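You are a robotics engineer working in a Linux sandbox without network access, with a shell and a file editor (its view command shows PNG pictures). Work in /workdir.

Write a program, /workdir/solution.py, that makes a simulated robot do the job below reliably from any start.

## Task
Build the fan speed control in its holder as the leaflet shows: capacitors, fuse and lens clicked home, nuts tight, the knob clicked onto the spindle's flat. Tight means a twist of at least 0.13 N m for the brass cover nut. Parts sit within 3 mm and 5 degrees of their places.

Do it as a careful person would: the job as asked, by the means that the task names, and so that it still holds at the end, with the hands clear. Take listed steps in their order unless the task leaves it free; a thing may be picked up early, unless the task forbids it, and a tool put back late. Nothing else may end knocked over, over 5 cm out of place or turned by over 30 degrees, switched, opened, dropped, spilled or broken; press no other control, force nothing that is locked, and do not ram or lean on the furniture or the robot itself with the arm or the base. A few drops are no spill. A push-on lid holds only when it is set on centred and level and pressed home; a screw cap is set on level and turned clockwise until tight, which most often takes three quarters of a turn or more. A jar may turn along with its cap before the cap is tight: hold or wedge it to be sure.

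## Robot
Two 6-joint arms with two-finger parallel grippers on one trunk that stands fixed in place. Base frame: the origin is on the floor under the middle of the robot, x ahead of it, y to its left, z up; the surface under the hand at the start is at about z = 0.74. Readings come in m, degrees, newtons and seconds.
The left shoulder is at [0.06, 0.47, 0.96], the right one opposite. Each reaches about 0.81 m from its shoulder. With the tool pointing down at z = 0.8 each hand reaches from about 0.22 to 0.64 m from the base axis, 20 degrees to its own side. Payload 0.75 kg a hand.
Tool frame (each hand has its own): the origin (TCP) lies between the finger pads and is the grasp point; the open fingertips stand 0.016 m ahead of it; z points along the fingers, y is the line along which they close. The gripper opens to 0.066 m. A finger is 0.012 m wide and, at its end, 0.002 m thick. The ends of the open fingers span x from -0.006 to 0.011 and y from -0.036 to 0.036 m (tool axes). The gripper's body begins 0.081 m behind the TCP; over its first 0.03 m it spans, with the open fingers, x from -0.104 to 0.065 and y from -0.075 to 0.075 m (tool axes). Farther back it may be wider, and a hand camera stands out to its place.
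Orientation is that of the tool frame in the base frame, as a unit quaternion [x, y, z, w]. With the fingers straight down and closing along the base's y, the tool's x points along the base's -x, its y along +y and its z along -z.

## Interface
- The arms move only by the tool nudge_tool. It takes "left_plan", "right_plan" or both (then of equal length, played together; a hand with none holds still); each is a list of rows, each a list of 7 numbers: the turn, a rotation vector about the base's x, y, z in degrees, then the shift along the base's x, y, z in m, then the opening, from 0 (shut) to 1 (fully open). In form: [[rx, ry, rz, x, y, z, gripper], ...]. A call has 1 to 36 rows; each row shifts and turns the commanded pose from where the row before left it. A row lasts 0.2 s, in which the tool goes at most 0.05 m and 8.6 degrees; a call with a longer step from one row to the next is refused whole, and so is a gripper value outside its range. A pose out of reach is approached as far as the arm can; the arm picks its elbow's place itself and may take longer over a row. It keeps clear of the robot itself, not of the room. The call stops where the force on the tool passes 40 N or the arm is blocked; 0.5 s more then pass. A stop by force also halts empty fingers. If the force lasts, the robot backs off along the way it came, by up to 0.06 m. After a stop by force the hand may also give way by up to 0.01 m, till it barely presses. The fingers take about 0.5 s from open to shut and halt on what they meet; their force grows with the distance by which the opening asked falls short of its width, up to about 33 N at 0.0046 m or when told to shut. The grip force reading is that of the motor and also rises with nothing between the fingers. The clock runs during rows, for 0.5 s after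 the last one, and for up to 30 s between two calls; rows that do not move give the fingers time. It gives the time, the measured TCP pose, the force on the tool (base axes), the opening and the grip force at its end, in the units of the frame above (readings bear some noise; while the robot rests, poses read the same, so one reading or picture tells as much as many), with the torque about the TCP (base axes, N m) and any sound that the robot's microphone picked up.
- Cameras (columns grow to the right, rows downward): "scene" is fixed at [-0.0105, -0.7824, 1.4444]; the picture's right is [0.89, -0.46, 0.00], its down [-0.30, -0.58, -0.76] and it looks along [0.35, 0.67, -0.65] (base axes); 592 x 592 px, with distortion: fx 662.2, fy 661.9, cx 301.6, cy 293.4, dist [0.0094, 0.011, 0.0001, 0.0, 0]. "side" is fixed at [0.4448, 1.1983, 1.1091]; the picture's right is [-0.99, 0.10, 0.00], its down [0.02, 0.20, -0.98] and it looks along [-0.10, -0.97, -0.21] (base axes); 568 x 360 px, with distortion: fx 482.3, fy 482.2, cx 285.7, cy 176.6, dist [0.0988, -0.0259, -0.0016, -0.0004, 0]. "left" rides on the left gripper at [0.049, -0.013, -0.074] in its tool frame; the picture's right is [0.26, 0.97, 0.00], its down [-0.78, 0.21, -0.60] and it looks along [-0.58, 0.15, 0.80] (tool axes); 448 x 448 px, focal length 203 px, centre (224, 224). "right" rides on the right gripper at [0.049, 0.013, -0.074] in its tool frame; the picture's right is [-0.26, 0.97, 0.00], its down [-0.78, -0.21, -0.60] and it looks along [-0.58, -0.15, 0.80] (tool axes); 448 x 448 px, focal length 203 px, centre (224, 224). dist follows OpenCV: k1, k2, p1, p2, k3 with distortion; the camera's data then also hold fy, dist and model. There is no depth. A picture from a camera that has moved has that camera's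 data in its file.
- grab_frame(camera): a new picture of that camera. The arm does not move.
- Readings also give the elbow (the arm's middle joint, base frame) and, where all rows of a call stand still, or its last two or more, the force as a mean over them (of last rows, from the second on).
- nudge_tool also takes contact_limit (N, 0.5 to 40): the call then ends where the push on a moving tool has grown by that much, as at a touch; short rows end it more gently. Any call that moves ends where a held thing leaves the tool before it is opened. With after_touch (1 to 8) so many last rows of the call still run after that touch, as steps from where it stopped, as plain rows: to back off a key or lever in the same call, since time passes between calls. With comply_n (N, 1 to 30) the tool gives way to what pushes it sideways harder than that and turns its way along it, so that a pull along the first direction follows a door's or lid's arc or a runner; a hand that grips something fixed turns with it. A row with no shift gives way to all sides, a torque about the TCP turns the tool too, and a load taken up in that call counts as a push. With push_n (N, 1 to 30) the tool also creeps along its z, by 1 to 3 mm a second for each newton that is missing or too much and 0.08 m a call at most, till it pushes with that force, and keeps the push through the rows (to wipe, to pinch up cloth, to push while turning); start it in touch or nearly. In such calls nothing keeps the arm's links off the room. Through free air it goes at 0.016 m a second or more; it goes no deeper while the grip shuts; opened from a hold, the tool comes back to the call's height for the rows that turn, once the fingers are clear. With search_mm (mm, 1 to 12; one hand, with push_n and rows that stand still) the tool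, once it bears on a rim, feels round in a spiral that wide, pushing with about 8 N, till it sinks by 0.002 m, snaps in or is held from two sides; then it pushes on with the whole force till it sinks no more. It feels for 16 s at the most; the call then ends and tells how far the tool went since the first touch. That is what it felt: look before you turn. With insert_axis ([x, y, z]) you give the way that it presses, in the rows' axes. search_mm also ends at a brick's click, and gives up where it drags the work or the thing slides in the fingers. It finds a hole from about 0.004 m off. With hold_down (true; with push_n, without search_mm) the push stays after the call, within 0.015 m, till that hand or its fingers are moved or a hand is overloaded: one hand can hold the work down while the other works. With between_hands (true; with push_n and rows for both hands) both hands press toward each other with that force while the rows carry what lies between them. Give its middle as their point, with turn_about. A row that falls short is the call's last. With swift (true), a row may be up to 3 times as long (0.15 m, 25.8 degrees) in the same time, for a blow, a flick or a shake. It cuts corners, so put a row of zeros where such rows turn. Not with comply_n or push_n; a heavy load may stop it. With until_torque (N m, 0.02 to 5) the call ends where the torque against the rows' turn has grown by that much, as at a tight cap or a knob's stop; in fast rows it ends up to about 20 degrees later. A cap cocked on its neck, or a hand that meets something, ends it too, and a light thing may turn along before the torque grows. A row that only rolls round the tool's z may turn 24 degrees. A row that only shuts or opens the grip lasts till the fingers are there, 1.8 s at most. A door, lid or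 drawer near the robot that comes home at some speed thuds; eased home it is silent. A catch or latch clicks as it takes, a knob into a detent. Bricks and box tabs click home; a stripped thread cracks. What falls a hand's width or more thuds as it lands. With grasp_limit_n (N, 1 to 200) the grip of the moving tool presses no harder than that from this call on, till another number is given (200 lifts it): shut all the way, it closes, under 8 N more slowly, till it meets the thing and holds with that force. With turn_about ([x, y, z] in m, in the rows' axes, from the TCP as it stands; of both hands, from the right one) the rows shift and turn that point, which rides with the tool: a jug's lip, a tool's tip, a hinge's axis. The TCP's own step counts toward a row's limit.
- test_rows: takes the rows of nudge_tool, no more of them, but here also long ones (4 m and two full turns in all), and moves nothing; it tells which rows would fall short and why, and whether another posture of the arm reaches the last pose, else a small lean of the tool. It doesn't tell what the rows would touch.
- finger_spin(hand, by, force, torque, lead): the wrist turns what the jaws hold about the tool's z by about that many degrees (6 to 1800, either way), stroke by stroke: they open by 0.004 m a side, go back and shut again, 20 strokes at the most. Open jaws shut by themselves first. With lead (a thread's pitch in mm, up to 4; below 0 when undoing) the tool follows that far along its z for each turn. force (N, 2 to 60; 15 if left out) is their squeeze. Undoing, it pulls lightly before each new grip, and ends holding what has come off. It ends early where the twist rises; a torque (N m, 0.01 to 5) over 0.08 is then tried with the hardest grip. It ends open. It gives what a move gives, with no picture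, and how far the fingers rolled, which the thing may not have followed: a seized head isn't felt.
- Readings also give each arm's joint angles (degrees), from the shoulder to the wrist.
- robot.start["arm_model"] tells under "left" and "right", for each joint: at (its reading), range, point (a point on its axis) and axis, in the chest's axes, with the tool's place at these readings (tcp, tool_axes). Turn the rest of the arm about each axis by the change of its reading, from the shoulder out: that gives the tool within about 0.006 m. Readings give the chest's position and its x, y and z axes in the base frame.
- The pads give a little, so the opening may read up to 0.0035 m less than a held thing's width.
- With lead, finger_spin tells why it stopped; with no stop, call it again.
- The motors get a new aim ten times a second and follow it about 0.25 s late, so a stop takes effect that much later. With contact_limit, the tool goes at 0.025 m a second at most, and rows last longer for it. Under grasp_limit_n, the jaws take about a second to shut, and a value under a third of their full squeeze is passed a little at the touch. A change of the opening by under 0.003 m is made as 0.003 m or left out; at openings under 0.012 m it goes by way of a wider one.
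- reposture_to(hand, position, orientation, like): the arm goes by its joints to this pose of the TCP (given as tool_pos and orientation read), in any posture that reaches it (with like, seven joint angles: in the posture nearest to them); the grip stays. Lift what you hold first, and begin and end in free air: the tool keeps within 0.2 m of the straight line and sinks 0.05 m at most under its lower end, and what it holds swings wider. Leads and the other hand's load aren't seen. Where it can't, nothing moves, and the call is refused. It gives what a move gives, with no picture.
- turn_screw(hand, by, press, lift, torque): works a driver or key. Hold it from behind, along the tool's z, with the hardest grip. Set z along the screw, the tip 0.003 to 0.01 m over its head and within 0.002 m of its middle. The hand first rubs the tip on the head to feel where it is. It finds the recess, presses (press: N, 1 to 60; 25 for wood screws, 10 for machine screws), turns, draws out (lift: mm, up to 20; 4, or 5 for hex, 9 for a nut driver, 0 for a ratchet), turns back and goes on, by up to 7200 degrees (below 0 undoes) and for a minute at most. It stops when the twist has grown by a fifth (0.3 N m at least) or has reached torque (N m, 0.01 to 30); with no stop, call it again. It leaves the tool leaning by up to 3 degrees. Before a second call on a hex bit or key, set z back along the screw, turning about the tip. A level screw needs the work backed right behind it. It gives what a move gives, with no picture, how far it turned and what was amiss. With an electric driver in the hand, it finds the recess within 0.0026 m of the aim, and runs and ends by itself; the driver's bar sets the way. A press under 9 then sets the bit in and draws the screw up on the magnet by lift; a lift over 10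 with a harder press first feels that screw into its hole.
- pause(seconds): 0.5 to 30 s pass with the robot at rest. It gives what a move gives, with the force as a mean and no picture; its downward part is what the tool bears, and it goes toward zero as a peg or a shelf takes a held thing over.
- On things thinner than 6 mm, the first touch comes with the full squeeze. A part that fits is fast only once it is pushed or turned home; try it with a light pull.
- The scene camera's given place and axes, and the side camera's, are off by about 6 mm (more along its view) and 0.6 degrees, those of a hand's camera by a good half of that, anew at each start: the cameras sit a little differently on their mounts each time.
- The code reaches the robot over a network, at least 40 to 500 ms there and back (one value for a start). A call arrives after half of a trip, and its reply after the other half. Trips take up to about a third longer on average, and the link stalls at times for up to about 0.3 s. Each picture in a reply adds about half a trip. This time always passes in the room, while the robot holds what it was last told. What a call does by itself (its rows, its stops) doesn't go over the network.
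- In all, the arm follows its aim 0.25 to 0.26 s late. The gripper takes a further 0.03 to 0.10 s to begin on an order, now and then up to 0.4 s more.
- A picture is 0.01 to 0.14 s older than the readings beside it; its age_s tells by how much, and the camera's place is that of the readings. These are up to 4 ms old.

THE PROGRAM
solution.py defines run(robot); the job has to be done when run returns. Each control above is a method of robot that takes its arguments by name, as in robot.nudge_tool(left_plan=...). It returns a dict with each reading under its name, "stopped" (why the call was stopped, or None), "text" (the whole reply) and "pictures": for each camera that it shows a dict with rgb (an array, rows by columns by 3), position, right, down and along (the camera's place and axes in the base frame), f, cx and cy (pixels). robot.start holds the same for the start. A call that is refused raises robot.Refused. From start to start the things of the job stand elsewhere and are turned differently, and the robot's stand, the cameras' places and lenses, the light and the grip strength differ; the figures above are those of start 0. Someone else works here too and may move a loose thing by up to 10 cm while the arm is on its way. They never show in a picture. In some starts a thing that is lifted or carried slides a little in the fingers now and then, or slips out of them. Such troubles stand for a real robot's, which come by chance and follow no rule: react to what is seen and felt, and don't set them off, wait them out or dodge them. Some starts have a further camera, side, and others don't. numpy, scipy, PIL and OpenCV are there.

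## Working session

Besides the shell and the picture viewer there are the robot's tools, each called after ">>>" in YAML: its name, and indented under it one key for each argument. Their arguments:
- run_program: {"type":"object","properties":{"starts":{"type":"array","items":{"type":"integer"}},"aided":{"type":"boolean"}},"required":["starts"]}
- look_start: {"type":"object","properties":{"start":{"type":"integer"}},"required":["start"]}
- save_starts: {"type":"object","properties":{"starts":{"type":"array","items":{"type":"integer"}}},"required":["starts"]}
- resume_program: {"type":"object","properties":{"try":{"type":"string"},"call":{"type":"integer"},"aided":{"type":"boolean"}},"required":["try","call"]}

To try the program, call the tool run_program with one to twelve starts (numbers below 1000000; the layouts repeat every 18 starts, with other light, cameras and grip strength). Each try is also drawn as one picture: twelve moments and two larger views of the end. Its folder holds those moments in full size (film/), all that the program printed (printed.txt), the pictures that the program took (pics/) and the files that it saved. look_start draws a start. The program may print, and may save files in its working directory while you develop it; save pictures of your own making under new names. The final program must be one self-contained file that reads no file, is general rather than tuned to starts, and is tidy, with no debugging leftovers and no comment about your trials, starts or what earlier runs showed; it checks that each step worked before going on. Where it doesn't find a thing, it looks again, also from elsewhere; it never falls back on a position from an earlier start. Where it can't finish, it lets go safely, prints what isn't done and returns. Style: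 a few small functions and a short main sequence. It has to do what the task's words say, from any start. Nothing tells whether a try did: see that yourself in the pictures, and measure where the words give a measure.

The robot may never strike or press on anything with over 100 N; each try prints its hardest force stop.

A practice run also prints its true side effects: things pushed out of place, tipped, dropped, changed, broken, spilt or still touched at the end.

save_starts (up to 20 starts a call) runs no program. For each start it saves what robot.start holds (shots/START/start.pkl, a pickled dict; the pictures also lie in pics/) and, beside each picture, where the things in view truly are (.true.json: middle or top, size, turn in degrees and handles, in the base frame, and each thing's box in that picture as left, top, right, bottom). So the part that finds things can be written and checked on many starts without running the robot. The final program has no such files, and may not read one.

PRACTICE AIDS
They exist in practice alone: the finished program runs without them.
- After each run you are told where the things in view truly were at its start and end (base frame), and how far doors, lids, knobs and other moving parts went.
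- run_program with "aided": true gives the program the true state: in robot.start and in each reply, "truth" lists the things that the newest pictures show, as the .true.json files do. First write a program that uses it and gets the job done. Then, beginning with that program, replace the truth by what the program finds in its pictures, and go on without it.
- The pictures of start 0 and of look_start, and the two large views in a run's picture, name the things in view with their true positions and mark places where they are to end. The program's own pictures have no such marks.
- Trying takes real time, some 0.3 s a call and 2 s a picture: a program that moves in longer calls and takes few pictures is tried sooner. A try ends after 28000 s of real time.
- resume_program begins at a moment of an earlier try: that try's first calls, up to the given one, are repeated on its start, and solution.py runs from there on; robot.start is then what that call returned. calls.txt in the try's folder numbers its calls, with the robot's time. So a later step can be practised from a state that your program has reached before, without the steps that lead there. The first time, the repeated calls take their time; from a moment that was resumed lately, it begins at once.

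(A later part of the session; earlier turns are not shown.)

```bash
cd /workdir && cat src/find.py src/work.py
```

```text
# ---------------------------------------------------------------- finding the parts

RANDOM = np.random.default_rng(0)


def map_furniture(room, views):
    """Find the table's outline, the leaflet and the parts board."""
    base = room.pose_of('base')
    green = cv2.morphologyEx(np.uint8(chart(views, [TABLE], TABLE_Z)[..., 0] > .4), cv2.MORPH_OPEN, np.ones((4, 4)))
    outline = cv2.approxPolyDP(cv2.convexHull(cv2.findNonZero(green)), 1, True)[:, 0]
    top = cv2.fillConvexPoly(0 * green, cv2.convexHull(outline), 1)
    room.inland = cv2.distanceTransform(np.pad(top, 1), cv2.DIST_L2, 5)[1:-1, 1:-1] * CHART_STEP
    yaw = np.degrees(np.arctan2(base[1, 0], base[0, 0]))
    behind = np.abs((CHART - base[:2, 3]) @ base[:2, 0] - .13) < .09
    guess, _ = spot(room.prepare(views, 'leaflet', 'wall'), LEAFLET_FOOT, (BACKDROP, TABLE), TABLE_Z, yaw + np.arange(-8, 9), behind)
    leaflet = refine(views, LEAFLET, guess, spread((6, 8, .3), (.1, .1, 1)), (9, 6, 4, 2)).pose
    table = Shape([Solid([(*CHART[i, j] / MM, z) for j, i in outline for z in (-30, -4)], TABLE, 999)])
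    room.things.update(leaflet=(LEAFLET, leaflet), wall=(WALL, leaflet), table=(table, shift(TABLE_Z * Z)))
    guess, match = spot(room.prepare(views), TRAY, (WOOD,), TRAY_Z, range(-90, 90, 3), top)
    fits = [refine(views, TRAY, guess @ turn(Z, half), spread((5, 5, 1), (.2, .2, 2)), (7, 4, 2, 1.5)) for half in (0, 180)]
    if match > .25:
        room.things['tray'] = (TRAY, max(fits, key=lambda fit: fit.share).pose)


def colour_evidence(views, part):
    """For each view and paint of the part, a picture that is above 0 for that paint and below 0 against it."""
    evidence = []
    for view in views:
        strange, maps = view.strangeness(), {}
        for paint in set(part.shape.patches[2]) - {BARE}:
            like = np.maximum(view.likeness(paint), .5 * strange) - .35
            maps[paint] = np.where(view.unexplained(paint) > 0, like, np.minimum(like, .5 * strange) - .1).astype(np.float32)
        evidence.append(maps)
    return evidence


def colour_match(views, evidence, part, poses):
    """For each pose, how much of the part's surface shows its paints, beside a part of its mean size that all does."""
    points, normals, paints = part.shape.patches
    placed, gain = apply(poses, points), 0
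    weights = np.where((paints == STEEL) & (part.paint != STEEL), .4, 1)
    for view, maps in zip(views, evidence):
        eye = unit(apply(inverse(poses), view.camera[:3, 3][None])[:, 0] - part.shape.middle)
        areas, pixels = np.maximum(eye @ normals.T, 0) * weights, view.project(placed)
        areas *= view.inside(pixels)
        for paint, picture in maps.items():
            gain = gain + (areas[:, paints == paint] * sample(picture, pixels[:, paints == paint])).sum(1)
    return gain / (len(views) * .65 * (np.linalg.norm(normals, axis=1) @ weights) / 4)


def rough_poses(views, evidence, part, poses, count, level):
    """Move the poses about, level or freely, till they match the colours; gives the best few and their matches."""
    poses, middle = poses @ shift(part.shape.middle), shift(-part.shape.middle)
    size = np.linalg.norm(part.shape.high - part.shape.middle)
    scale = np.r_[[3 * MM + size / 10] * 2, np.array([3 * MM, .15, .15]) * (not level), .15]
    for shrink in np.geomspace(1, .15, 10):
        steps = RANDOM.normal(size=(len(poses), 8 + 200 // len(poses), 6)) * scale * shrink
        steps[:, 0] = 0
        turns = Rotation.from_rotvec(steps[..., 3:].reshape(-1, 3)).as_matrix().reshape(steps.shape[:2] + (3, 3))
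        trials = pose(turns @ poses[:, None, :3, :3], poses[:, None, :3, 3] + steps[..., :3])
        lowest = (trials[..., 2, :3] @ (part.shape.corners - part.shape.middle).T).min(-1) + trials[..., 2, 3]
        trials[..., 2, 3] += np.maximum(TABLE_Z - MM - lowest, 0)
        scores = colour_match(views, evidence, part, trials.reshape(-1, 4, 4) @ middle).reshape(trials.shape[:2])
        poses, scores = trials[np.arange(len(poses)), scores.argmax(1)], scores.max(1)
        keep = distinct(part, poses, scores)[:max(count, int(len(poses) * .7))]
        poses, scores = poses[keep], scores[keep]
    return poses[:count] @ middle, scores[:count]


def resting_poses(room, part, rest, place):
    """The part at rest, turned all ways, with its first solid above the place and on whatever is there."""
    below = [thing for name, thing in room.things.items() if name in ('tray', 'base', 'contact disc', 'cover') and name != part.name]
    eye = np.r_[place[:2], 1]
    depths = cast(below, eye, unit(np.array([(x, y, -.25) for x, y in product((-4 * MM, 0, 4 * MM), repeat=2)])))[0]
    T = part.resting(rest, np.r_[0, 0, max(1 - np.median(depths), TABLE_Z)])
    return shift(eye - Z) @ turn(Z, np.arange(0, 360, 20)) @ shift(-apply(T, part.shape.middles[0]) * [1, 1, 0]) @ T


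def distinct(part, poses, scores):
    """Indices of the poses, best first, without those that are turned nearly like a better one."""
    keep = []
    for k in np.argsort(-scores):
        if not keep or turn_apart(part.look_alikes, poses[k], poses[keep]).min() > 18:
            keep.append(k)
    return keep


def turn_apart(twins, T, others):
    """Degrees between a pose and others, at the twin that is nearest."""
    traces = np.einsum('tij,...ij->...t', (T @ twins)[:, :3, :3], others[..., :3, :3])
    return np.degrees(np.arccos(np.clip((traces.max(-1) - 1) / 2, -1, 1)))


def views_of(views, point, count):
    """The views that show the point best."""
    def merit(view):
        pixel = view.project(point)
        seen = view.inside(pixel, 15) and view.expected[int(pixel[1]) // 4, int(pixel[0]) // 4] not in (FINGER, BACKDROP)
        return seen / np.linalg.norm(point - view.camera[:3, 3])
    return [view for view in sorted(views, key=merit, reverse=True)[:count] if merit(view)]


def candidates(room, views, part):
    """Where the views show something like the part: (match, pose), best first."""
    room.prepare(views, part.name)
    size = np.sqrt(np.prod(np.sort(part.shape.high - part.shape.low)[1:])) / CHART_STEP / 3
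    peaks = []
    for height in (TABLE_Z, TRAY_Z, BASE_Z):
        top = min(apply(part.resting(part.rests[0], height * Z), part.shape.solids[0].corners)[:, 2].max(), height + .04)
        like = chart(views, [part.paint], .7 * top + .3 * height)[..., 0] * (room.inland > 0)
        score = cv2.GaussianBlur(like, (0, 0), size) - .7 * cv2.GaussianBlur(like, (0, 0), 2.5 * size)
        peaks += [(score[i, j], *CHART[i, j], height) for i, j in np.argwhere((score == cv2.dilate(score, np.ones((7, 7)))) & (score > .02))]
    found, places = [], []
    for score, *place in sorted(peaks, reverse=True):
        near = views_of(views, np.array(place), 4)
        if near and len(found) < 4 and score > .35 * max(peaks)[0] and all(np.linalg.norm(np.subtract(place, other)[:2]) > .018 for other in places):
            starts = np.concatenate([resting_poses(room, part, rest, place) for rest in part.rests[:2]])
            poses, scores = rough_poses(near, colour_evidence(near, part), part, starts, 1, True)
            found.append((scores[0], poses[0]))
            places.append(place)
    return sorted(found, key=lambda find: -find[0])


def line_evidence(views, part, T):
    """How well the part's thin lines (pins, pointer) stand out where this pose shows them; below 0 if they don't."""
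    total = 0.
    for view, (start, end) in product(views, part.lines):
        points, eye = apply(T, np.linspace(start, end, 6)), view.camera[:3, 3]
        pixels, distance = view.project(points), np.linalg.norm(points - eye, axis=1)
        scale = view.focal / distance.mean()
        across = unit(pixels[-1] - pixels[0]) @ [[0, 1], [-1, 0]] * scale * MM
        seen = view.inside(pixels) & (cast(view.hiders + [(part.shape, T)], eye, view.rays(pixels))[0] > distance - 2.5 * MM)
        profile = np.sqrt(sample(view.rgb, pixels[:, None] + np.arange(-3, 3.1, .5)[:, None] * across))
        if seen.sum() > 2:
            profile = profile[seen].mean(0)
            ridge = np.minimum(*[np.linalg.norm(profile[4:9] - flank, axis=1) for flank in (profile[:5], profile[8:])]).max()
            total += (min(ridge, 3) - .8) * np.linalg.norm(pixels[-1] - pixels[0]) / np.linalg.norm(end - start) / 1500
    return total


def unrest(room, part, T):
    """A penalty for a pose that floats, sinks into something, leans on nothing or is an unusual one to rest in."""
    points = apply(T, part.shape.skin_points)
    gaps = [points[:, 2].min() - TABLE_Z] + [shape.distance(apply(inverse(U), points)).min()
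                                             for name, (shape, U) in room.things.items() if name not in (part.name, 'table')]
    first, second = np.sort(gaps)[:2] / MM
    lean = min(np.linalg.norm((part.twins[:, :3, :3] @ T[2, :3]) - rest[2, :3], axis=1).min() for rest in part.rests)
    unusual = min(abs(T[2, 2] - part.rests[0][2, 2]), 1.5)
    return min(.03 * max(abs(first) - 1, 0), .2) + min(lean, .1) * (.3 + (second > 3)) + .05 * unusual


def fit_part(room, views, part, guess):
    """The pose near the guess that best matches edges and colours in the views, and how well it does."""
    evidence, place = colour_evidence(room.prepare(views, part.name), part), apply(guess, part.shape.middles[0])
    level, free, reaches = spread((4, 4, .5), (.5, .5, 12)), spread(4, 12), (7, 5, 3, 2, 1.5)
    fits, middle = [], shift(part.shape.middles[0])
    for rest in part.rests:
        poses = rough_poses(views, evidence, part, resting_poses(room, part, rest, place), 1 + (len(part.rests) < 5), True)[0]
        fits += [refine(views, part.shape, T, level, reaches) for T in poses]
    leans = pose(Rotation.from_rotvec(RANDOM.normal(size=(54, 3)) * [.5, .5, 0]).as_matrix(), place + 3 * MM * Z) @ shift(-place)
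    starts = leans @ np.tile(resting_poses(room, part, part.rests[0], place), (3, 1, 1))
    fits += [refine(views, part.shape, T, free, reaches) for T in rough_poses(views, evidence, part, starts, 5, False)[0]]
    if part.pointed:
        pointed = [max(fit.pose @ turn(Z, np.arange(0, 360, 8)), key=lambda T: line_evidence(views, part, T)) for fit in fits]
        fits = [refine(views, part.shape, T, free if k else level, reaches[1:]) for k, T in enumerate(pointed)]
    length = np.median([fit.length for fit in fits]) + 2
    match = lambda fit: colour_match(views, evidence, part, fit.pose[None])[0]
    merit = lambda fit: ((fit.share - .3) * fit.length / length + .3 * match(fit) - unrest(room, part, fit.pose)
                         + .03 * line_evidence(views, part, fit.pose))
    best = max(fits, key=merit)
    if len(part.twins) > 1:
        others = [best.pose @ middle @ turn(axis, 180) @ inverse(middle) for axis in (X, Y)]
    elif part.pointed:
        others = []
    else:
        others = best.pose @ middle @ turn(Z, np.arange(20, 360, 20)) @ inverse(middle)
        others = others[np.argsort(-colour_match(views, evidence, part, others))[:6]]
    prior = free if unrest(room, part, best.pose) > .02 else level
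    best = max([best] + [refine(views, part.shape, T, prior, reaches[1:]) for T in others], key=merit)
    return best.pose, best.share, match(best)


def find_among(room, views, part):
    """Place the part where the views show it best; False if they don't show it."""
    found = candidates(room, views, part)
    fits = [fit_part(room, views_of(views, apply(T, part.shape.middle), 4) or views, part, T)
            for match, T in found if match > max(found[0][0] - .2, 0)]
    fits = [fit for fit in fits if fit[1] > .33 and fit[2] > .1]
    if fits:
        room.things[part.name] = (part.shape, max(fits, key=lambda fit: fit[1] + .5 * fit[2])[0])
    report('find', part.name, [(round(float(f[1]), 2), round(float(f[2]), 2)) for f in fits])
    return bool(fits)


def nearest_arm(room, point):
    return min(room.arms, key=lambda arm: np.linalg.norm(point - arm.shoulder))


def inspect(room, part):
    """Look at the part from close by and from three sides; False if it isn't where it was."""
    guess, views = room.pose_of(part.name), []
    middle, size = apply(guess, part.shape.middle), np.linalg.norm(part.shape.high - part.shape.middle)
    for extra in (.02, 0, 0):
        arm = nearest_arm(room, middle)
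        arm.opening = FULL_WIDTH
        view = look_at(room, arm, middle, .115 + size * .8 + extra, views, -.3)
        views += [view] if view else []
    if not views:
        return False
    T, share, match = fit_part(room, views, part, guess)
    report('inspect', part.name, len(views), share, match, views=views, part=part, T=T)
    if share < .33 or match < .2:
        return False
    room.things[part.name] = (part.shape, T)
    return True


def locate(room, part):
    """Make sure where the part is: look where it was, then round about, then all over the table."""
    if part.name in room.things:
        if inspect(room, part):
            return
        middle = apply(room.things.pop(part.name)[1], part.shape.middle) * [1, 1, 0] + TRAY_Z * Z
        with room.careful():
            views = [look_at(room, nearest_arm(room, middle + step), middle + step, .22)
                     for step in .06 * np.array([-X, Y, X, -Y])]
        if find_among(room, [view for view in views if view], part) and inspect(room, part):
            return
    room.things.pop(part.name, None)
    with room.careful():
        views = survey(room, room.arms[0]) + survey(room, room.arms[1])
    if not (find_among(room, views, part) and inspect(room, part)):
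        room.things.pop(part.name, None)
        raise Setback(f'the {part.name} is not to be seen')


# ---------------------------------------------------------------- picking up and putting down

def see_load(room, arm, part, fresh=False):
    """Check how the part sits in the fingers; what is known of that is only given up for a much better match."""
    view, = room.prepare([arm.look()], part.name)
    tool = arm.tool
    held = tool @ arm.load[1]
    sight = unit(apply(held, part.shape.middle) - view.camera[:3, 3])
    across = unit(np.cross(tool[:3, 1], sight))
    frame = pose(np.c_[across, tool[:3, 1], np.cross(across, tool[:3, 1])])
    kept = refine([view], part.shape, held, spread(.01, .01), (1.5,))
    shifted = refine([view], part.shape, held, spread((2, .3, .01), (.5, .01, .5), frame), (12, 8, 5, 3, 2, 1.5))
    turned = max((refine([view], part.shape, nudged(held, np.r_[drop * MM * Z, np.radians(lean) * tool[:3, 1]]),
                         spread((3, .3, 3), (1, 8, 1), frame), (9, 6, 4, 2, 1.5))
                  for drop, lean in ((0, 0), (-5, 0), (0, 15), (0, -15))), key=lambda fit: fit.share)
    fits = (kept, shifted, turned)
    choice = np.argmax([fit.share - doubt for fit, doubt in zip(fits, (0, 0 if fresh else .1, .17))])
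    report('load', part.name, choice, np.array([f.share for f in fits]), mmdeg(step_between(arm.load[1], inverse(tool) @ fits[choice].pose)), views=[view], part=part, T=fits[choice].pose, held=held)
    if fits[choice].share < .25:
        raise Setback(f'the {part.name} does not show in the fingers')
    arm.load = (part.shape, inverse(tool) @ fits[choice].pose)
    return view


def pick(room, part, carry):
    arm, before = carry.arm, room.pose_of(part.name)
    room.take_turn(arm)
    arm.opening = max(carry.opening, .045)
    room.travel(arm, arm.joints(carry.pick @ shift(-BACK_OFF * Z)))
    views = room.prepare([arm.look()], part.name)
    fit = refine(views, part.shape, before, spread((1.5, 1.5, .3), (.1, .1, 2)), (7, 5, 3, 2, 1.5))
    report('approach', part.name, fit.share, mmdeg(step_between(before, fit.pose)), views=views, part=part, T=fit.pose)
    if fit.share < .3:
        raise Setback(f'the {part.name} has moved')
    tool, arm.opening = fit.pose @ inverse(before) @ carry.pick, carry.opening
    Stroke(arm, tool, -tool[:3, 2], FINGERTIP).reach(tool, 1.1)
    arm.grip(0)
    report('gripped', arm.width * 1e3, carry.width * 1e3)
    if abs(arm.width - carry.width + MM) > 3.5 * MM:
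        arm.grip(carry.opening)
        back_off(arm)
        raise Setback(f'the fingers missed the {part.name}')
    off = step_between(shift(FINGERTIP), inverse(arm.tool) @ tool @ shift(FINGERTIP)) * [1, 0, 1, 0, 1, 0]
    arm.load = (part.shape, nudged(shift(FINGERTIP), off) @ inverse(carry.grasp @ shift(FINGERTIP)))
    del room.things[part.name]
    arm.glide(shift(LIFT * Z) @ arm.tool, .2)
    see_load(room, arm, part, fresh=True)


def back_off(arm):
    arm.glide(arm.tool @ shift(-BACK_OFF * Z), .25)


def let_go(room, arm, part):
    room.things[part.name] = (part.shape, arm.tool @ arm.load[1])
    arm.load = None
    arm.grip(arm.width + 6.5 * MM)
    back_off(arm)


def put(room, arm, part, target):
    """Set the part down on the table."""
    room.travel(arm, arm.joints(shift(25 * MM * Z) @ target @ inverse(arm.load[1])))
    see_load(room, arm, part)
    tool = shift(3 * MM * Z) @ target @ inverse(arm.load[1])
    stroke = Stroke(arm, tool, Z, apply(arm.load[1], part.shape.middle))
    stroke.reach(tool, 2, 2)
    stroke.go(3.5 * MM)
    report('put', mmdeg(step_between(target, arm.tool @ arm.load[1])))
    let_go(room, arm, part)


# ---------------------------------------------------------------- fitting

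HOVER = 2.5 * MM
FEELERS = [np.zeros(3)] * 2 + [radius * MM * turn(Z, angle)[:3, 0] for radius, angle in
                               zip(np.linspace(.7, 2.4, 18), np.arange(18) * 137.5)]


def see_assembly(room, view):
    """The base's pose as this picture has it, judged by the cover once that is on."""
    name, shape = ('cover', room.things['cover'][0]) if 'cover' in room.fitted else ('base', BASE)
    others = [thing for key, thing in room.things.items() if key != name]
    view.expect(others + [(shape, tool @ T) for tool, (shape, T) in [(arm.tool, arm.load) for arm in room.arms if arm.load]]
                + [(HOLDER, room.pose_of('base'))])
    fit = refine([view], shape, room.pose_of(name), spread((1.2, 1.2, .2), (.05, .05, .4)), (6, 4, 3, 2, 1.5))
    report('assembly', fit.share, mmdeg(step_between(room.pose_of(name), fit.pose)), views=[view], shape=name, T=fit.pose)
    return fit.pose if fit.share > .3 else room.pose_of(name)


def height_over(arm, home):
    return (arm.tool @ arm.load[1])[2, 3] - home[2, 3]


def hover(room, arm, part, place):
    """Bring the part just over its place. Gives the stroke that does so, and the place as now seen."""
    above = lambda home: shift((part.entry + HOVER) * Z) @ home @ inverse(arm.load[1])
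    room.travel(arm, arm.joints(shift(2 * Stroke.LENGTH * Z) @ above(room.pose_of('base') @ place)))
    home = see_assembly(room, see_load(room, arm, part)) @ place
    stroke = Stroke(arm, above(home), Z, arm.load[1][:3, 3])
    stroke.reach(above(home), (1, 1, 1.5), 2)
    home = see_assembly(room, see_load(room, arm, part)) @ place
    stroke.correct(stroke.miss(above(home)) * .6)
    stroke.reach(above(home), (.6, .6, 1.2))
    return stroke, home


# ---------------------------------------------------------------- turning the nuts

def sweep_for(room, part):
    """The arm, and its tool poses in a row, that turn the nut clockwise as far as may be in one go."""
    headings, best = np.arange(360, -360, -5), (0,)
    centre = apply(room.pose_of(part.name), 18 * MM * Z)
    for arm, tilt, flip in product(room.arms, (0, 15, 25, 35, 45, 55), (0, 180)):
        tools = hand_pose(centre, headings, tilt, flip) @ shift(4 * MM * Z - FINGERTIP)
        q = arm.joints(tools)
        good = (strain(q) < .9) & np.r_[True, np.abs(np.diff(q, axis=0)).max(1) < 12]
        good[good] = room.clearance(arm, q[good], NUT_OPENING, ignore=[part.name], far=5 * MM) > 3 * MM if good.any() else False
        for run in np.split(np.arange(len(q)), np.flatnonzero(~good)):
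            run = run[1:][max(0, len(run) - 31) // 2:][:30]
            best = max(best, (len(run) - tilt / 8, arm, tools[run]), key=lambda option: option[0])
    if len(best) == 1:
        raise Setback(f'no hand can turn the {part.name}')
    return best[1:]


NUT_OPENING = 28 * MM
```

```bash
cd /workdir && cat dev.py tmp/e14.py ov.py tl.py tmp/off.py
```

```text
import pickle, time, traceback, re
np.set_printoptions(suppress=True, linewidth=200, precision=2)
LOG = []
QUIET = {'sight', 'survey', 'close', 'mount'}
def _vd(view): return dict(pic=view.picture, camera=view.camera, colour=view.table_colour, hand=view.hand, truth=view.truth)
def report(*words, view=None, views=None, part=None, **data):
    if words[0] not in QUIET: print('%5.0f' % CLOCK[0], *[round(float(w), 2) if isinstance(w, (float, np.floating)) else w for w in words], flush=True)
    if view is not None or data or views:
        entry = dict(kind='report', new=1, tag=words[0], words=words, t=CLOCK[0], **data)
        if view is not None: entry.update(_vd(view))
        if views: entry.update(views=[_vd(v) for v in views])
        if ROOM: entry.update(things={n: T for n, (s, T) in ROOM[0].things.items()})
        if part: entry.update(part=part.name)
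        LOG.append(entry)
CLOCK, TRUTH, ROOM, REPLY = [0.], [None], [], [None]
MOUNT0 = {}
_View_init, _look, _read, _Arm_init, _Room_init = View.__init__, Arm.look, Arm.read, Arm.__init__, Room.__init__
def _vi(self, picture, *a):
    _View_init(self, picture, *a); self.picture = picture
View.__init__ = _vi
def _ri(self, robot):
    _Room_init(self, robot); ROOM[:] = [self]
Room.__init__ = _ri
_KEYS = set()
class _Spy:
    def __init__(s, robot): s._r = robot
    def __getattr__(s, n):
        f = getattr(s._r, n)
        if not callable(f) or isinstance(f, type): return f
        def g(**k):
            r = f(**k); NCALL[0] += 1; CLOCK[0] = r.get('clock', CLOCK[0]) or CLOCK[0]; TRUTH[0] = r.get('truth') or TRUTH[0]; REPLY[0] = r
            for key in set(r) - _KEYS:
                if len(_KEYS) > 15 and not re.search('mean force|joints allow|taken|heard', key): print('   new key', key, str(r[key])[:200] if key not in ('truth', 'pictures') else '')
            _KEYS.update(r)
            heard = [l for l in r['text'].split('\n') if re.search('sound|heard|click|thud|crack', l.lower())]
            if heard: print('%5.0f' % CLOCK[0], 'SOUND', heard)
            if r.get('stopped'): print('%5.0f' % CLOCK[0], 'STOPPED', r['stopped'])
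            return r
        return g
def _ai(self, robot, side):
    _Arm_init(self, _Spy(robot), side); MOUNT0[side] = self.mount; TRUTH[0] = robot.start.get('truth')
Arm.__init__ = _ai
def _lk(self):
    v = _look(self); v.hand = dict(side=self.side, tool=self.tool, width=self.width, q=self.q); v.truth = TRUTH[0]; return v
Arm.look = _lk
def _rd(self, reply):
    _read(self, reply)
    if hasattr(self, 'mount'): LOG.append(dict(kind='move', h=self.side, q=self.q, aim=self.aim, T=self.tool, F=self.force, M=self.torque, w=self.width, t=CLOCK[0]))
Arm.read = _rd
_command = Arm.command
def _cm(self, aims, **o):
    _command(self, aims, **o); LOG[-1].update(aim=self.aim, sent=True, load=self.load is not None)
Arm.command = _cm
def dump(): pickle.dump(LOG, open('log.pkl', 'wb'))
def truth(name, tr=None):
    tr = tr or TRUTH[0] or []; tr = tr['things'] if isinstance(tr, dict) else tr
    return [t for t in tr if name in t['name']]
def describe(T):
    z = T[:3, 2]; return 'h%.0f t%.0f %s' % (np.degrees(np.arctan2(z[1], z[0])), np.degrees(np.arccos(-z[2])), 'top' if T[2, 0] > 0 else 'low')
def mmdeg(step): return step * np.repeat([1e3, 57.3], 3)

NCALL = [0]
def checkpoint(room, *tag):
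    shapes = {n: s.corners for n, (s, T) in room.things.items() if n == 'table'}
    arms = [{k: v for k, v in vars(a).items() if k not in ('robot', 'load')} for a in room.arms]
    loads = [a.load and ([p.name for p in PARTS if p.shape is a.load[0]][0], a.load[1]) for a in room.arms]
    extra = {k: v for k, v in vars(room).items() if k not in ('arms', 'things')}
    pickle.dump(dict(n=NCALL[0], clock=CLOCK[0], poses={n: T for n, (s, T) in room.things.items()}, shapes=shapes, arms=arms, loads=loads, extra=extra, tag=tag), open(f'ck{NCALL[0]}.pkl', 'wb'))
    print('%5.0f' % CLOCK[0], 'CK', NCALL[0], *tag, flush=True)
def restore(robot, path):
    d = pickle.load(open(path, 'rb')); room = Room.__new__(Room); ROOM[:] = [room]
    shapes = dict(base=FIXTURE, tray=TRAY, leaflet=LEAFLET, wall=WALL, stand=STAND, table=Shape([Solid(d['shapes']['table'] / MM, TABLE, 999)]), **{p.name: p.shape for p in PARTS})
    room.things = {n: (shapes[n], T) for n, T in d['poses'].items()}; vars(room).update(d['extra']); room.arms = []
    for state, load in zip(d['arms'], d['loads']):
        a = Arm.__new__(Arm); vars(a).update(state); a.robot = _Spy(robot); a.load = load and (shapes[load[0]], load[1]); room.arms.append(a)
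    NCALL[0], CLOCK[0] = d['n'], d['clock']
    return room, d['tag']
def resumed(robot):
    """The checkpoint that fits the clock of a resumed try."""
    import glob
    clock = robot.start.get('clock') or 0
    if clock < 1: return None
    for path in sorted(glob.glob('/workdir/runs/*/ck*.pkl'), reverse=True):
        d = pickle.load(open(path, 'rb'))
        if abs(d['clock'] - clock) < .06:
            print('resumed', path); return restore(robot, path)
    raise SystemExit('no checkpoint at %s' % clock)
TN={'blue capacitor':'blue film','yellow capacitor':'yellow film','red capacitor':'red film','contact disc':'disc','cover':'cream','near nut':'nut','far nut':'nut'}
def tr(part, arm):
    v = arm.look()
    return [(t['centre'], t['yaw'], t['tilt']) for t in truth(TN.get(part.name, part.name))]
def ramp(arm, stroke, off, depth, forces):
    arm.heard = ''
    for F in forces:
        stroke.press(depth, -F * Z); report('press', F, off(), arm.force)
        if 'snap' in arm.heard or 'click' in arm.heard: return True
def seat2(room, arm, part, place):
    plug = len(part.lines) == 2
    off = lambda: mmdeg(step_between(home, arm.tool @ arm.load[1]))
    ok = False
    for attempt, feeler in enumerate(FEELERS[1:4] if part.press else FEELERS[:1]):
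        stroke, home = hover(room, arm, part, shift(feeler * 1.3) @ place)
        checkpoint(room, 'hover', part.name)
        if plug:
            depth = HOVER + 1.5 * MM
            stroke.go(depth, -2 * Z); report('peck', off(), arm.force)
        else:
            for feeler, following in zip(FEELERS, FEELERS[1:7 if part.press else 15]):
                stroke.go(HOVER + 2.5 * MM, -2.5 * Z)
                miss = stroke.miss(shift(feeler) @ home @ inverse(arm.load[1])) * [1, 1, 0, 0, 0, 0]
                report('peck', feeler[:2] * 1e3, off(), arm.force)
                if height_over(arm, home) < part.entry - 2 * MM: break
                stroke.correct(.5 * miss + np.r_[following - feeler, 0, 0, 0])
            depth = HOVER + 2.5 * MM
            while depth < HOVER + part.entry and height_over(arm, home) < part.entry + HOVER - depth + 1.5 * MM:
                depth = min(depth + (2.5 if part.entry < .015 else 6) * MM, HOVER + part.entry)
                stroke.press(depth, -2.5 * Z); report('lowered', depth * 1e3, off(), arm.force)
        ok = ramp(arm, stroke, off, depth, (6, 11, 15, 19, 23, 27, 31) if part.press else (5, 9))
        report('truth', tr(part, arm))
        stroke.press(depth, 0 * Z); report('eased', off())
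        if ok or not part.press: break
        see_load(room, arm, part)
        arm.glide(shift(20 * MM * Z) @ arm.tool, .2)
    else:
        stroke, home = hover(room, arm, part, place); stroke.go(HOVER + 1.5 * MM, -3 * Z); stroke.press(HOVER + 1.5 * MM, 0 * Z)
    see_load(room, arm, part)
    let_go(room, arm, part)
    room.fitted.add(part.name)
    v = arm.look()
    report('after', part.name, ok, [(t['centre'], t['yaw'], t['tilt']) for t in truth(TN.get(part.name, part.name)) + truth('control base')], view=v)
    f = refine(room.prepare([v], part.name), part.shape, room.pose_of(part.name), spread(2, 2), (6, 4, 3, 2, 1.5))
    report('seen', f.share, mmdeg(step_between(home, f.pose)), views=[v], part=part, T=f.pose)
    if f.share > .4: room.things[part.name] = (part.shape, f.pose)
def nut_truth(room, part, arm):
    v = arm.look(); c = room.pose_of(part.name)[:3, 3]
    t = min(truth('nut'), key=lambda t: np.linalg.norm(np.subtract(t['centre'], c)), default=None)
    f = refine(room.prepare([v], part.name), part.shape, room.pose_of(part.name), spread((1, 1, 1), .1), (4, 3, 2, 1.5))
    report('nut', t and (t['centre'], t['yaw'], t['tilt']), f.share, (inverse(room.pose_of('base') @ part.place) @ f.pose)[:3, 3] * 1e3, views=[v], part=part, T=f.pose)
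    if f.share > .35: room.things[part.name] = (part.shape, shift(f.pose[:3, 3]))
    return t and t['yaw']
def screw(room, part):
    room.things[part.name] = (part.shape, shift(room.pose_of(part.name)[:3, 3]))
    arm, tools = sweep_for(room, part); c0 = room.pose_of(part.name)[:3, 3].copy()
    report('sweep', arm.side, len(tools) * 5, describe(tools[0]), describe(tools[-1]))
    room.take_turn(arm); arm.opening = NUT_OPENING
    room.travel(arm, arm.joints(tools[0] @ shift(-BACK_OFF * Z)))
    yaw = nut_truth(room, part, arm)
    T = shift(room.pose_of(part.name)[:3, 3] - c0) @ tools[0]
    Stroke(arm, T, -T[:3, 2], FINGERTIP).reach(T, 1.1)
    forces = [12, 12, 18, 18, 25, 25, 200, 200, 200]
    for k in range(45):
        arm.grip(0, grasp_limit_n=forces[0])
        c = room.pose_of(part.name)[:3, 3]; start = arm.tool; M0 = arm.torque
        sweep = np.linspace(0, 1, len(tools))
        arm.follow(arm.joints(shift(c - np.outer(sweep, Z) * MM) @ turn(Z, -sweep * 5 * (len(tools) - 1)) @ shift(-c) @ start), .7)
        report('turned', forces[0], REPLY[0][arm.side + '_grasp_force'], arm.width * 1e3, 'Mz', arm.torque, 'F', arm.force, 'lag', arm.aim - arm.q, mmdeg(step_between(shift(c - c0) @ tools[-1] @ shift(FINGERTIP), arm.tool @ shift(FINGERTIP))))
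        arm.grip(NUT_OPENING)
        arm.follow(arm.joints(shift(c - c0) @ tools[::-1]), 1.)
        new = nut_truth(room, part, arm)
        moved = (yaw - new + 60) % 360 - 60 if None not in (yaw, new) else 99; yaw = new
        report('moved', moved, mmdeg(step_between(shift(c - c0) @ tools[0] @ shift(FINGERTIP), arm.tool @ shift(FINGERTIP))))
        if abs(moved) < .5 * 5 * len(tools): forces.pop(0)
        if not forces: break
    arm.grip(NUT_OPENING, grasp_limit_n=200)
    back_off(arm)
def start_number(robot):
    import glob
    for f in glob.glob('/workdir/shots/*/start.pkl'):
        if np.allclose(pickle.load(open(f, 'rb'))['left_tool_pos'], robot.start['left_tool_pos'], atol=2e-4): return int(f.split('/')[-2])
def run(robot):
    t0 = time.time()
    got = resumed(robot)
    room = got[0] if got else Room(robot)
    k = None if got else start_number(robot); print('start', k, __import__('os').getcwd())
    todo = {0: PARTS[7:11], 6: PARTS[4:], 2: PARTS[4:8] + PARTS[10:], 12: PARTS[4:8] + PARTS[10:]}.get(k, PARTS[:4])
    try:
        if not got: get_to_know(room); print('real', time.time() - t0); checkpoint(room, 'known')
        for part in todo:
            if part.name in room.fitted: continue
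            try:
                for n in range(4):
                    locate(room, part)
                    c = next_carry(room, part, room.pose_of('base') @ part.place)
                    report('carry', part.name, c.arm.side, c.width * 1e3, describe(c.pick), describe(c.target @ c.grasp), c.last)
                    pick(room, part, c)
                    if c.last:
                        seat2(room, c.arm, part, inverse(room.pose_of('base')) @ c.target); break
                    put(room, c.arm, part, c.target)
                if 'nut' in part.name: checkpoint(room, 'on', part.name); screw(room, part)
            except Setback as e:
                report('SETBACK', str(e))
                if any(a.load for a in room.arms): break
            checkpoint(room, 'done', part.name)
    except Exception: traceback.print_exc(file=__import__('sys').stdout)
    finally:
        dump(); print('real', time.time() - t0, 'cpu', time.process_time())
    print(' ' * 2500)
import pickle, numpy as np, sys, cv2
exec(open('/workdir/solution.py').read().split('import pickle, time')[0])
from tl import grid, gam, up
BY={p.name:p for p in PARTS}
def mkview(v):
    h=v['hand']; return View(v['pic'], v['camera'], fingers_at(h['tool'], h['width'], FINGER_MASKS), v['colour'])
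def overlay(v, items, half=70, scale=3, centre=None, g=.75):
    view=mkview(v) if isinstance(v,dict) else v
    c=view.project(apply(items[0][1], items[0][0].middle) if centre is None else centre)
    x0,y0=np.clip(np.int32(c-half),0,448-2*half)
    im=up(gam(np.uint8(view.rgb),g)[y0:y0+2*half,x0:x0+2*half],scale).copy()
    for (shape,T),col in zip(items,((0,255,255),(255,0,255),(0,255,0),(255,128,0))):
        for p in seen_edges(view,shape,T)[1]:
            cv2.circle(im,tuple(np.int32(((p-[x0,y0]+.5)*scale-.5)*16)),14,col,-1,cv2.LINE_AA,4)
    return im
def label(im,t): cv2.putText(im,t,(4,14),0,.45,(255,255,255),1,cv2.LINE_AA); return im
def reports(run,*tags): return [e for e in pickle.load(open(f'/workdir/runs/{run}/log.pkl','rb')) if e['kind']=='report' and (not tags or e['tag'] in tags)]
import pickle,cv2,numpy as np,glob
np.set_printoptions(suppress=True,linewidth=200,precision=4)
def load(run): return pickle.load(open(glob.glob(f'/workdir/runs/{run}*/log.pkl')[0],'rb'))
def pics(run,tag=None): return [e for e in load(run) if e['kind']=='pic' and (tag is None or e['tag']==tag)]
def grid(ims,n,fn='/workdir/tmp/a.png'):
    h=max(i.shape[0] for i in ims); w=max(i.shape[1] for i in ims)
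    ims=[np.pad(i,((0,h-i.shape[0]),(0,w-i.shape[1]),(0,0))) for i in ims]
    while len(ims)%n: ims.append(np.zeros_like(ims[0]))
    cv2.imwrite(fn,np.vstack([np.hstack(ims[k:k+n]) for k in range(0,len(ims),n)])[...,::-1])
def up(im,s): return cv2.resize(im,None,fx=s,fy=s,interpolation=cv2.INTER_CUBIC)
def gam(im,g=0.7): return (255*(im/255.)**g).astype(np.uint8)
import sys, types
src=open('/workdir/solution.py').read()
exec(src)
from tl import grid, gam, up
BY={p.name:p for p in PARTS}
def ck(run,n):
    return restore(types.SimpleNamespace(start={}), f'/workdir/runs/{run}/ck{n}.pkl')[0]
def topview(room, fn='/workdir/tmp/a.png', extra=(), c=(.5,0), half=.3, px=900):
    g=np.linspace(half,-half,px); P=np.dstack([*np.meshgrid(g+c[0],g+c[1],indexing='ij'),np.full((px,px),.74)]).reshape(-1,3)
    eye=np.r_[c,30.]
    d,p=cast([t for n,t in room.things.items() if n not in ('wall',)]+list(extra),eye,unit(P-eye))
    pal=np.array([(90,130,90),(200,160,100),(90,60,50),(30,120,60),(220,30,30),(230,200,30),(30,60,220),(250,250,250),(190,150,50),(150,150,160),(20,20,20),(240,230,190),(70,70,70),(200,200,200),(0,0,0)],np.uint8)
    cv2.imwrite(fn,pal[p].reshape(px,px,3)[...,::-1])
```

```bash
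cd /workdir && for s in 0 2 12; do echo "=== $s"; grep -v "^ *[0-9]* \(stroke\|find\)" runs/016_start$s/printed.txt | cut -c1-190 | head -75; done
```

```text
=== 0
start 0 /workdir/runs/016_start0
   64 calibration right 9 [-0.03  0.39  0.04 -1.04 -1.96  2.12 -0.   -0.    2.27  0.72 -0.48 -0.08 -0.07  0.11  0.09]
  163 calibration left 9 [-0.36 -0.17 -0.14 -0.86 -1.34  0.74  7.87  2.46 -1.17  0.56  0.13 -0.11 -0.04 -0.16 -0.03]
real 511.0380280017853
  191 CK 79 known
  232 inspect cover 3 0.68 0.84
  232 carry cover left 53.6 h79 t37 top h-30 t38 top True
  240 approach cover 0.73 [-0.13  0.19 -0.17  0.05 -0.04  0.14]
  258 gripped 53.2 53.6
  260 load cover 1 [0.09 0.67 0.74] [ 2.08  0.03  1.67  0.4   0.   -0.19]
  273 load cover 2 [0.13 0.24 0.34] [-2.73 -0.17  6.65 -1.03 -3.32 -0.43]
  273 assembly 0.0 [0. 0. 0. 0. 0. 0.]
  282 load cover 1 [0.1  0.21 0.21] [ 3.78 -0.05  2.73  0.15  0.   -0.42]
  282 SETBACK the cover does not show in the fingers
real 590.8430752754211 cpu 121.202758607
                                                                                                                                                                                              
=== 2
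start 2 /workdir/runs/016_start2
   69 calibration right 9 [-0.01 -0.19  0.07  2.41  0.47 -1.86  0.   -0.   -0.46  0.2  -0.    0.38  0.11 -0.09 -0.  ]
  171 calibration left 9 [ -0.11  -0.08   0.18   1.83  -0.66   1.59 -13.54   1.56  -0.53   0.33   0.13  -0.45  -0.05  -0.06  -0.02]
real 535.0009291172028
  192 CK 80 known
  240 inspect contact disc 3 0.75 0.38
  240 carry contact disc right 56.2 h7 t30 top h71 t30 top True
  250 approach contact disc 0.79 [-0.25  0.21  0.08  0.   -0.    0.02]
  264 gripped 55.1 56.2
  266 load contact disc 1 [0.64 0.68 0.69] [ 0.1  -0.21  0.05  0.17  0.   -0.4 ]
  285 load contact disc 0 [0.68 0.68 0.68] [-0.  0. -0.  0.  0.  0.]
  285 assembly 0.65 [ 0.24  0.25 -0.15  0.03  0.03  0.11]
  294 load contact disc 0 [0.6  0.6  0.61] [-0.  0. -0.  0.  0.  0.]
  294 assembly 0.61 [-0.11  0.56 -0.09  0.    0.05  0.06]
  308 CK 108 hover contact disc
  313 peck [0. 0.] [-0.01 -0.43  4.02  0.28  0.16  0.09] [1.1 1.9 2.1]
  315 lowered 7.5 [-0.36 -1.17  0.48  0.04  0.28  0.18] [-2.3 -1.4  2.1]
  318 lowered 10.0 [-0.06  0.46  0.88  0.58  0.28 -0.04] [1.6 1.7 3.7]
  320 lowered 12.5 [ 0.41  0.55  0.7   0.62  0.2  -0.17] [-2.6 -2.3  4.8]
  322 press 5 [0.39 0.46 0.6  0.55 0.26 0.11] [-6.  -6.1  8. ]
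  324 press 9 [0.92 0.55 0.35 0.65 0.2  0.05] [-2.5 -1.3 10.7]
  324 truth [([0.515, -0.007, 0.764], -90.0, 0)]
  327 eased [1.11 0.88 0.45 0.67 0.22 0.08]
  327 load contact disc 0 [0.6  0.61 0.63] [-0.  0. -0.  0. -0.  0.]
  331 after contact disc None [([0.515, -0.007, 0.764], -90.0, 0), ([0.515, 0.031, 0.779], -90.0, 0)]
  331 seen 0.63 [0.9  0.4  0.66 0.54 0.34 0.5 ]
  331 CK 120 done contact disc
  345 inspect spindle 3 0.65 0.44
  345 carry spindle right 5.8 h142 t30 top h16 t30 top True
  353 approach spindle 0.61 [-0.21  0.13 -0.01 -0.01  0.   -0.24]
  369 gripped 4.8 5.8
  372 load spindle 1 [0.21 0.57 0.6 ] [ 0.84 -0.3   0.44  0.   -0.   -0.32]
  387 load spindle 0 [0.5  0.52 0.54] [-0. -0. -0. -0.  0. -0.]
  387 assembly 0.67 [ 0.88  1.89  0.55  0.03  0.01 -0.16]
  395 load spindle 0 [0.62 0.63 0.65] [-0.  0. -0.  0.  0.  0.]
  395 assembly 0.68 [ 0.33  0.59  0.17  0.02  0.03 -0.28]
  410 CK 147 hover spindle
  414 peck [0. 0.] [-0.16 -0.88  3.77 -0.   -0.23 -0.06] [2.1 2.5 2.8]
  417 lowered 7.5 [-0.34 -0.86  1.2   0.09 -0.01  0.09] [-1.2 -1.9  2. ]
  419 lowered 10.0 [-0.01 -0.89  0.78 -0.09 -0.22  0.28] [ 0.3 -0.3  5.7]
  421 lowered 11.2 [ 0.72  0.13  0.77 -0.06 -0.28  0.14] [1.6 2.1 6.7]
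  423 press 5 [ 1.18  0.37  0.59 -0.05 -0.58  0.28] [2.7 4.1 8.4]
  426 press 9 [ 1.19  0.37  0.59 -0.09 -0.43  0.05] [-0.6 -0.9 13. ]
  426 truth [([0.523, -0.008, 0.791], -90.0, 0)]
  428 eased [ 1.11  0.58  0.64 -0.19 -0.31 -0.01]
  428 load spindle 0 [0.54 0.62 0.63] [-0.  0. -0.  0.  0.  0.]
  433 after spindle None [([0.523, -0.008, 0.791], -90.0, 0), ([0.515, 0.03, 0.779], -90.0, 0)]
  433 seen 0.77 [ 0.51 -0.04  0.62 -0.15  0.35 -0.26]
  433 CK 159 done spindle
  445 inspect spring 3 0.57 0.34
  445 carry spring right 12.6 h96 t30 top h16 t30 top True
  456 approach spring 0.51 [ 0.08 -0.84 -0.02  0.    0.   -0.01]
  473 gripped 11.5 12.6
  475 load spring 1 [0.36 0.52 0.63] [ 1.03 -0.23  0.59 -0.06  0.   -0.04]
  493 load spring 0 [0.52 0.57 0.69] [ 0. -0.  0.  0.  0.  0.]
  493 assembly 0.7 [ 0.26  0.38  0.08  0.    0.01 -0.22]
  501 load spring 0 [0.58 0.61 0.72] [-0. -0. -0.  0.  0.  0.]
  501 assembly 0.7 [ 0.58  0.43  0.12  0.01  0.01 -0.25]
  515 CK 187 hover spring
  520 peck [0. 0.] [ 1.83 -0.38 42.03 -0.08 -0.59 -0.17] [-0.5  0.   7.2]
  525 peck [0. 0.] [ 0.91 -0.37 42.33  0.07 -0.43  0.04] [1.7 2.2 5.4]
  530 peck [0.7 0. ] [ 1.01 -0.37 42.4  -0.06 -0.29  0.1 ] [-3.5 -4.3  6.1]
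  535 peck [-0.59  0.54] [-1.   -0.68 42.21  0.06  0.09  0.27] [-4.5 -6.   7. ]
  540 peck [ 0.08 -0.9 ] [-2.22 -3.52 34.6  -0.53  0.55 -0.15] [-1.5 -2.   1.7]
  543 lowered 11.0 [-2.31 -1.78 29.49 -0.11  0.6   0.06] [-2.1 -1.9  2.6]
  546 lowered 17.0 [-0.73 -2.18 24.63 -0.27 -0.    0.22] [-0.7 -2.3  3.9]
  549 lowered 23.0 [-0.81 -2.28 20.67 -0.05  0.01 -0.08] [0.2 1.4 2.5]
  552 lowered 29.0 [-1.8  -1.72 11.91  0.05  0.1   0.26] [1.7 2.1 2.7]
  555 lowered 35.0 [-1.67 -1.89  6.92 -0.01  0.07  0.31] [-2.8 -3.9  2.8]
  558 lowered 41.0 [-1.84 -1.68  3.32 -0.02  0.1   0.39] [-2.4 -5.6  2.5]
  561 lowered 45.1 [-1.38 -1.78  0.53  0.    0.07  0.47] [-2.2 -3.2  4.9]
  563 press 5 [-1.   -1.49  0.07  0.16 -0.1   0.26] [-0.3 -2.   5.8]
  565 press 9 [-0.94 -0.96 -0.01  0.06 -0.31  0.39] [ 5.3  6.3 12.4]
  565 truth [([0.514, -0.009, 0.786], -7.0, 0)]
  567 eased [-1.05 -0.95  0.16  0.16  0.02  0.42]
=== 12
start 12 /workdir/runs/016_start12
   59 calibration right 9 [-0.03  0.24 -0.34 -0.31 -2.11 -0.39  0.   -0.    0.52 -0.24  0.3   0.34  0.14  0.06 -0.04]
  153 calibration left 9 [-0.26  0.41 -0.91 -1.36  2.55 -3.15 21.16  6.23  0.41  0.07  0.07 -0.1  -0.09 -0.1  -0.03]
real 538.2437360286713
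  171 CK 84 known
  215 inspect contact disc 3 0.77 1.06
  215 carry contact disc left 56.2 h-139 t7 top h-95 t8 top False
  232 approach contact disc 0.83 [-0.41  0.15  0.09  0.   -0.    0.21]
  247 gripped 52.6 56.2
  249 load contact disc 1 [0.68 0.78 0.83] [-0.18  0.26 -0.09 -0.06  0.   -0.26]
  253 load contact disc 0 [0.74 0.75 0.82] [-0.  0.  0.  0.  0. -0.]
  264 put [ 0.85 -1.58  0.73 -0.97  0.07  0.68]
  278 inspect contact disc 3 0.69 1.08
  278 carry contact disc right 56.2 h26 t30 top h70 t30 top True
  294 approach contact disc 0.88 [-1.36 -1.88 -0.29 -0.01  0.01  0.02]
  307 gripped 54.7 56.2
  309 load contact disc 1 [0.45 0.84 0.86] [ 0.68  0.21  0.35  0.07 -0.   -0.24]
  329 load contact disc 0 [0.83 0.83 0.83] [ 0. -0.  0. -0. -0.  0.]
  329 assembly 0.64 [-0.41 -0.15 -0.12  0.02  0.02 -0.06]
  337 load contact disc 0 [0.82 0.82 0.82] [-0. -0.  0. -0. -0. -0.]
  337 assembly 0.63 [-0.51 -0.23 -0.44 -0.02  0.02 -0.1 ]
  350 CK 137 hover contact disc
  355 peck [0. 0.] [-0.08 -0.9   5.12 -0.37 -0.2   0.06] [3.2 0.5 1.9]
  357 lowered 7.5 [-0.4  -0.62  3.2  -0.36  0.03 -0.05] [-0.7 -0.3  2. ]
  360 lowered 10.0 [ 0.28 -0.12  1.14 -0.15 -0.05 -0.32] [-0.4 -1.4  4.1]
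  362 lowered 12.5 [ 0.44  0.29  1.26 -0.11 -0.18 -0.31] [-0.6 -0.7  4.5]
  364 press 5 [-0.19  0.3   1.11 -0.05  0.09 -0.15] [-7.5 -3.8  7.7]
  366 press 9 [-0.1   0.3   1.01 -0.    0.07 -0.09] [-4.9 -2.4 12.6]
  366 truth [([0.564, -0.108, 0.764], -90.0, 0)]
  368 eased [ 0.21  0.32  0.99 -0.17  0.05 -0.01]
  368 load contact disc 0 [0.82 0.83 0.83] [ 0. -0.  0. -0. -0. -0.]
  373 after contact disc None [([0.565, -0.107, 0.764], -90.0, 0), ([0.565, -0.07, 0.779], -90.0, 0)]
  373 seen 0.86 [ 0.1   0.46  1.03  0.08 -0.03 -0.07]
  373 CK 149 done contact disc
  386 inspect spindle 3 0.71 0.61
  386 carry spindle right 5.8 h-61 t30 top h60 t30 top True
  394 approach spindle 0.78 [-0.51 -0.33  0.03  0.    0.01 -1.16]
  409 gripped 4.5 5.8
  411 load spindle 1 [0.65 0.79 0.81] [ 0.37 -0.03  0.18  0.1  -0.    0.09]
  426 load spindle 0 [0.7  0.71 0.75] [ 0.  0.  0.  0. -0. -0.]
  426 assembly 0.64 [-0.87 -0.34 -0.22  0.01  0.02 -0.31]
  434 load spindle 0 [0.75 0.76 0.78] [ 0. -0.  0.  0. -0. -0.]
  434 assembly 0.63 [-0.73 -0.37 -0.09  0.02  0.04 -0.26]
  448 CK 176 hover spindle
  453 peck [0. 0.] [-0.3   0.08  5.22 -0.08 -0.34 -0.15] [-0.2 -0.6  1.7]
  455 lowered 7.5 [ 0.   -0.06  1.31 -0.05 -0.31 -0.33] [-6.2 -4.1  3.7]
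  457 lowered 10.0 [ 0.41  0.18  1.35  0.04 -0.34 -0.33] [-2.1 -2.1  5.1]
  459 lowered 11.2 [ 0.67  0.74  1.45  0.18 -0.54 -0.2 ] [ 1.3 -0.2  6.8]
  461 press 5 [ 0.82  0.9   1.49  0.25 -0.61 -0.3 ] [-1.8 -0.6  6.6]
  463 press 9 [ 0.99  0.89  1.41  0.25 -0.78 -0.25] [-0.7 -0.4 11.5]
  463 truth [([0.572, -0.107, 0.791], -90.0, 0)]
  465 eased [ 0.6   0.96  1.38  0.15 -0.57 -0.39]
  465 load spindle 0 [0.7  0.71 0.73] [-0. -0. -0. -0.  0. -0.]
  470 after spindle None [([0.572, -0.107, 0.791], -90.0, 0), ([0.565, -0.07, 0.779], -90.0, 0)]
  470 seen 0.74 [ 0.49  0.93  0.52  0.13  0.09 -0.25]
  470 CK 188 done spindle
  481 inspect spring 3 0.59 0.7
  481 carry spring right 12.6 h88 t30 top h-0 t30 top True
  493 approach spring 0.58 [-0.59  0.74 -0.02 -0.   -0.    0.  ]
  505 gripped 11.8 12.6
  507 load spring 1 [0.6  0.67 0.75] [-0.2  -0.09 -0.1  -0.    0.   -0.  ]
  524 load spring 2 [0.49 0.58 0.7 ] [-1.99 -0.08  3.65 -0.08  1.64 -0.05]
  524 assembly 0.73 [-0.14 -0.27 -0.05 -0.    0.   -0.04]
  532 load spring 2 [0.47 0.62 0.73] [-2.41  0.03  5.56  0.01  0.95  0.01]
  532 assembly 0.7 [-0.31 -0.06 -0.05  0.01  0.01 -0.06]
  545 CK 215 hover spring
  550 peck [0. 0.] [-2.1  -1.42 34.63 -0.1   0.43 -0.07] [1.5 2.3 2.2]
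  553 lowered 11.0 [-0.75 -1.75 32.61 -0.18 -0.07  0.  ] [-3.1 -2.9  4.1]
  556 lowered 17.0 [ 1.78 -0.49 32.36  0.16 -0.55  0.12] [-3.5 -3.4  8.2]
  558 press 5 [ 3.11 -0.09 32.43  0.41 -0.94 -0.04] [-2.  -2.7 11.8]
  560 press 9 [ 2.69 -0.65 32.51  0.31 -0.82 -0.15] [ 1.2  1.8 13.6]
  560 truth [([0.567, -0.109, 0.828], 1.0, 2)]
  562 eased [ 3.06  0.39 32.63  0.39 -0.82  0.08]
  562 load spring 0 [0.65 0.52 0.63] [-0.  0.  0.  0.  0.  0.]
  566 after spring None [([0.565, -0.107, 0.786], -10.0, 0), ([0.565, -0.07, 0.779], -90.0, 0)]
```

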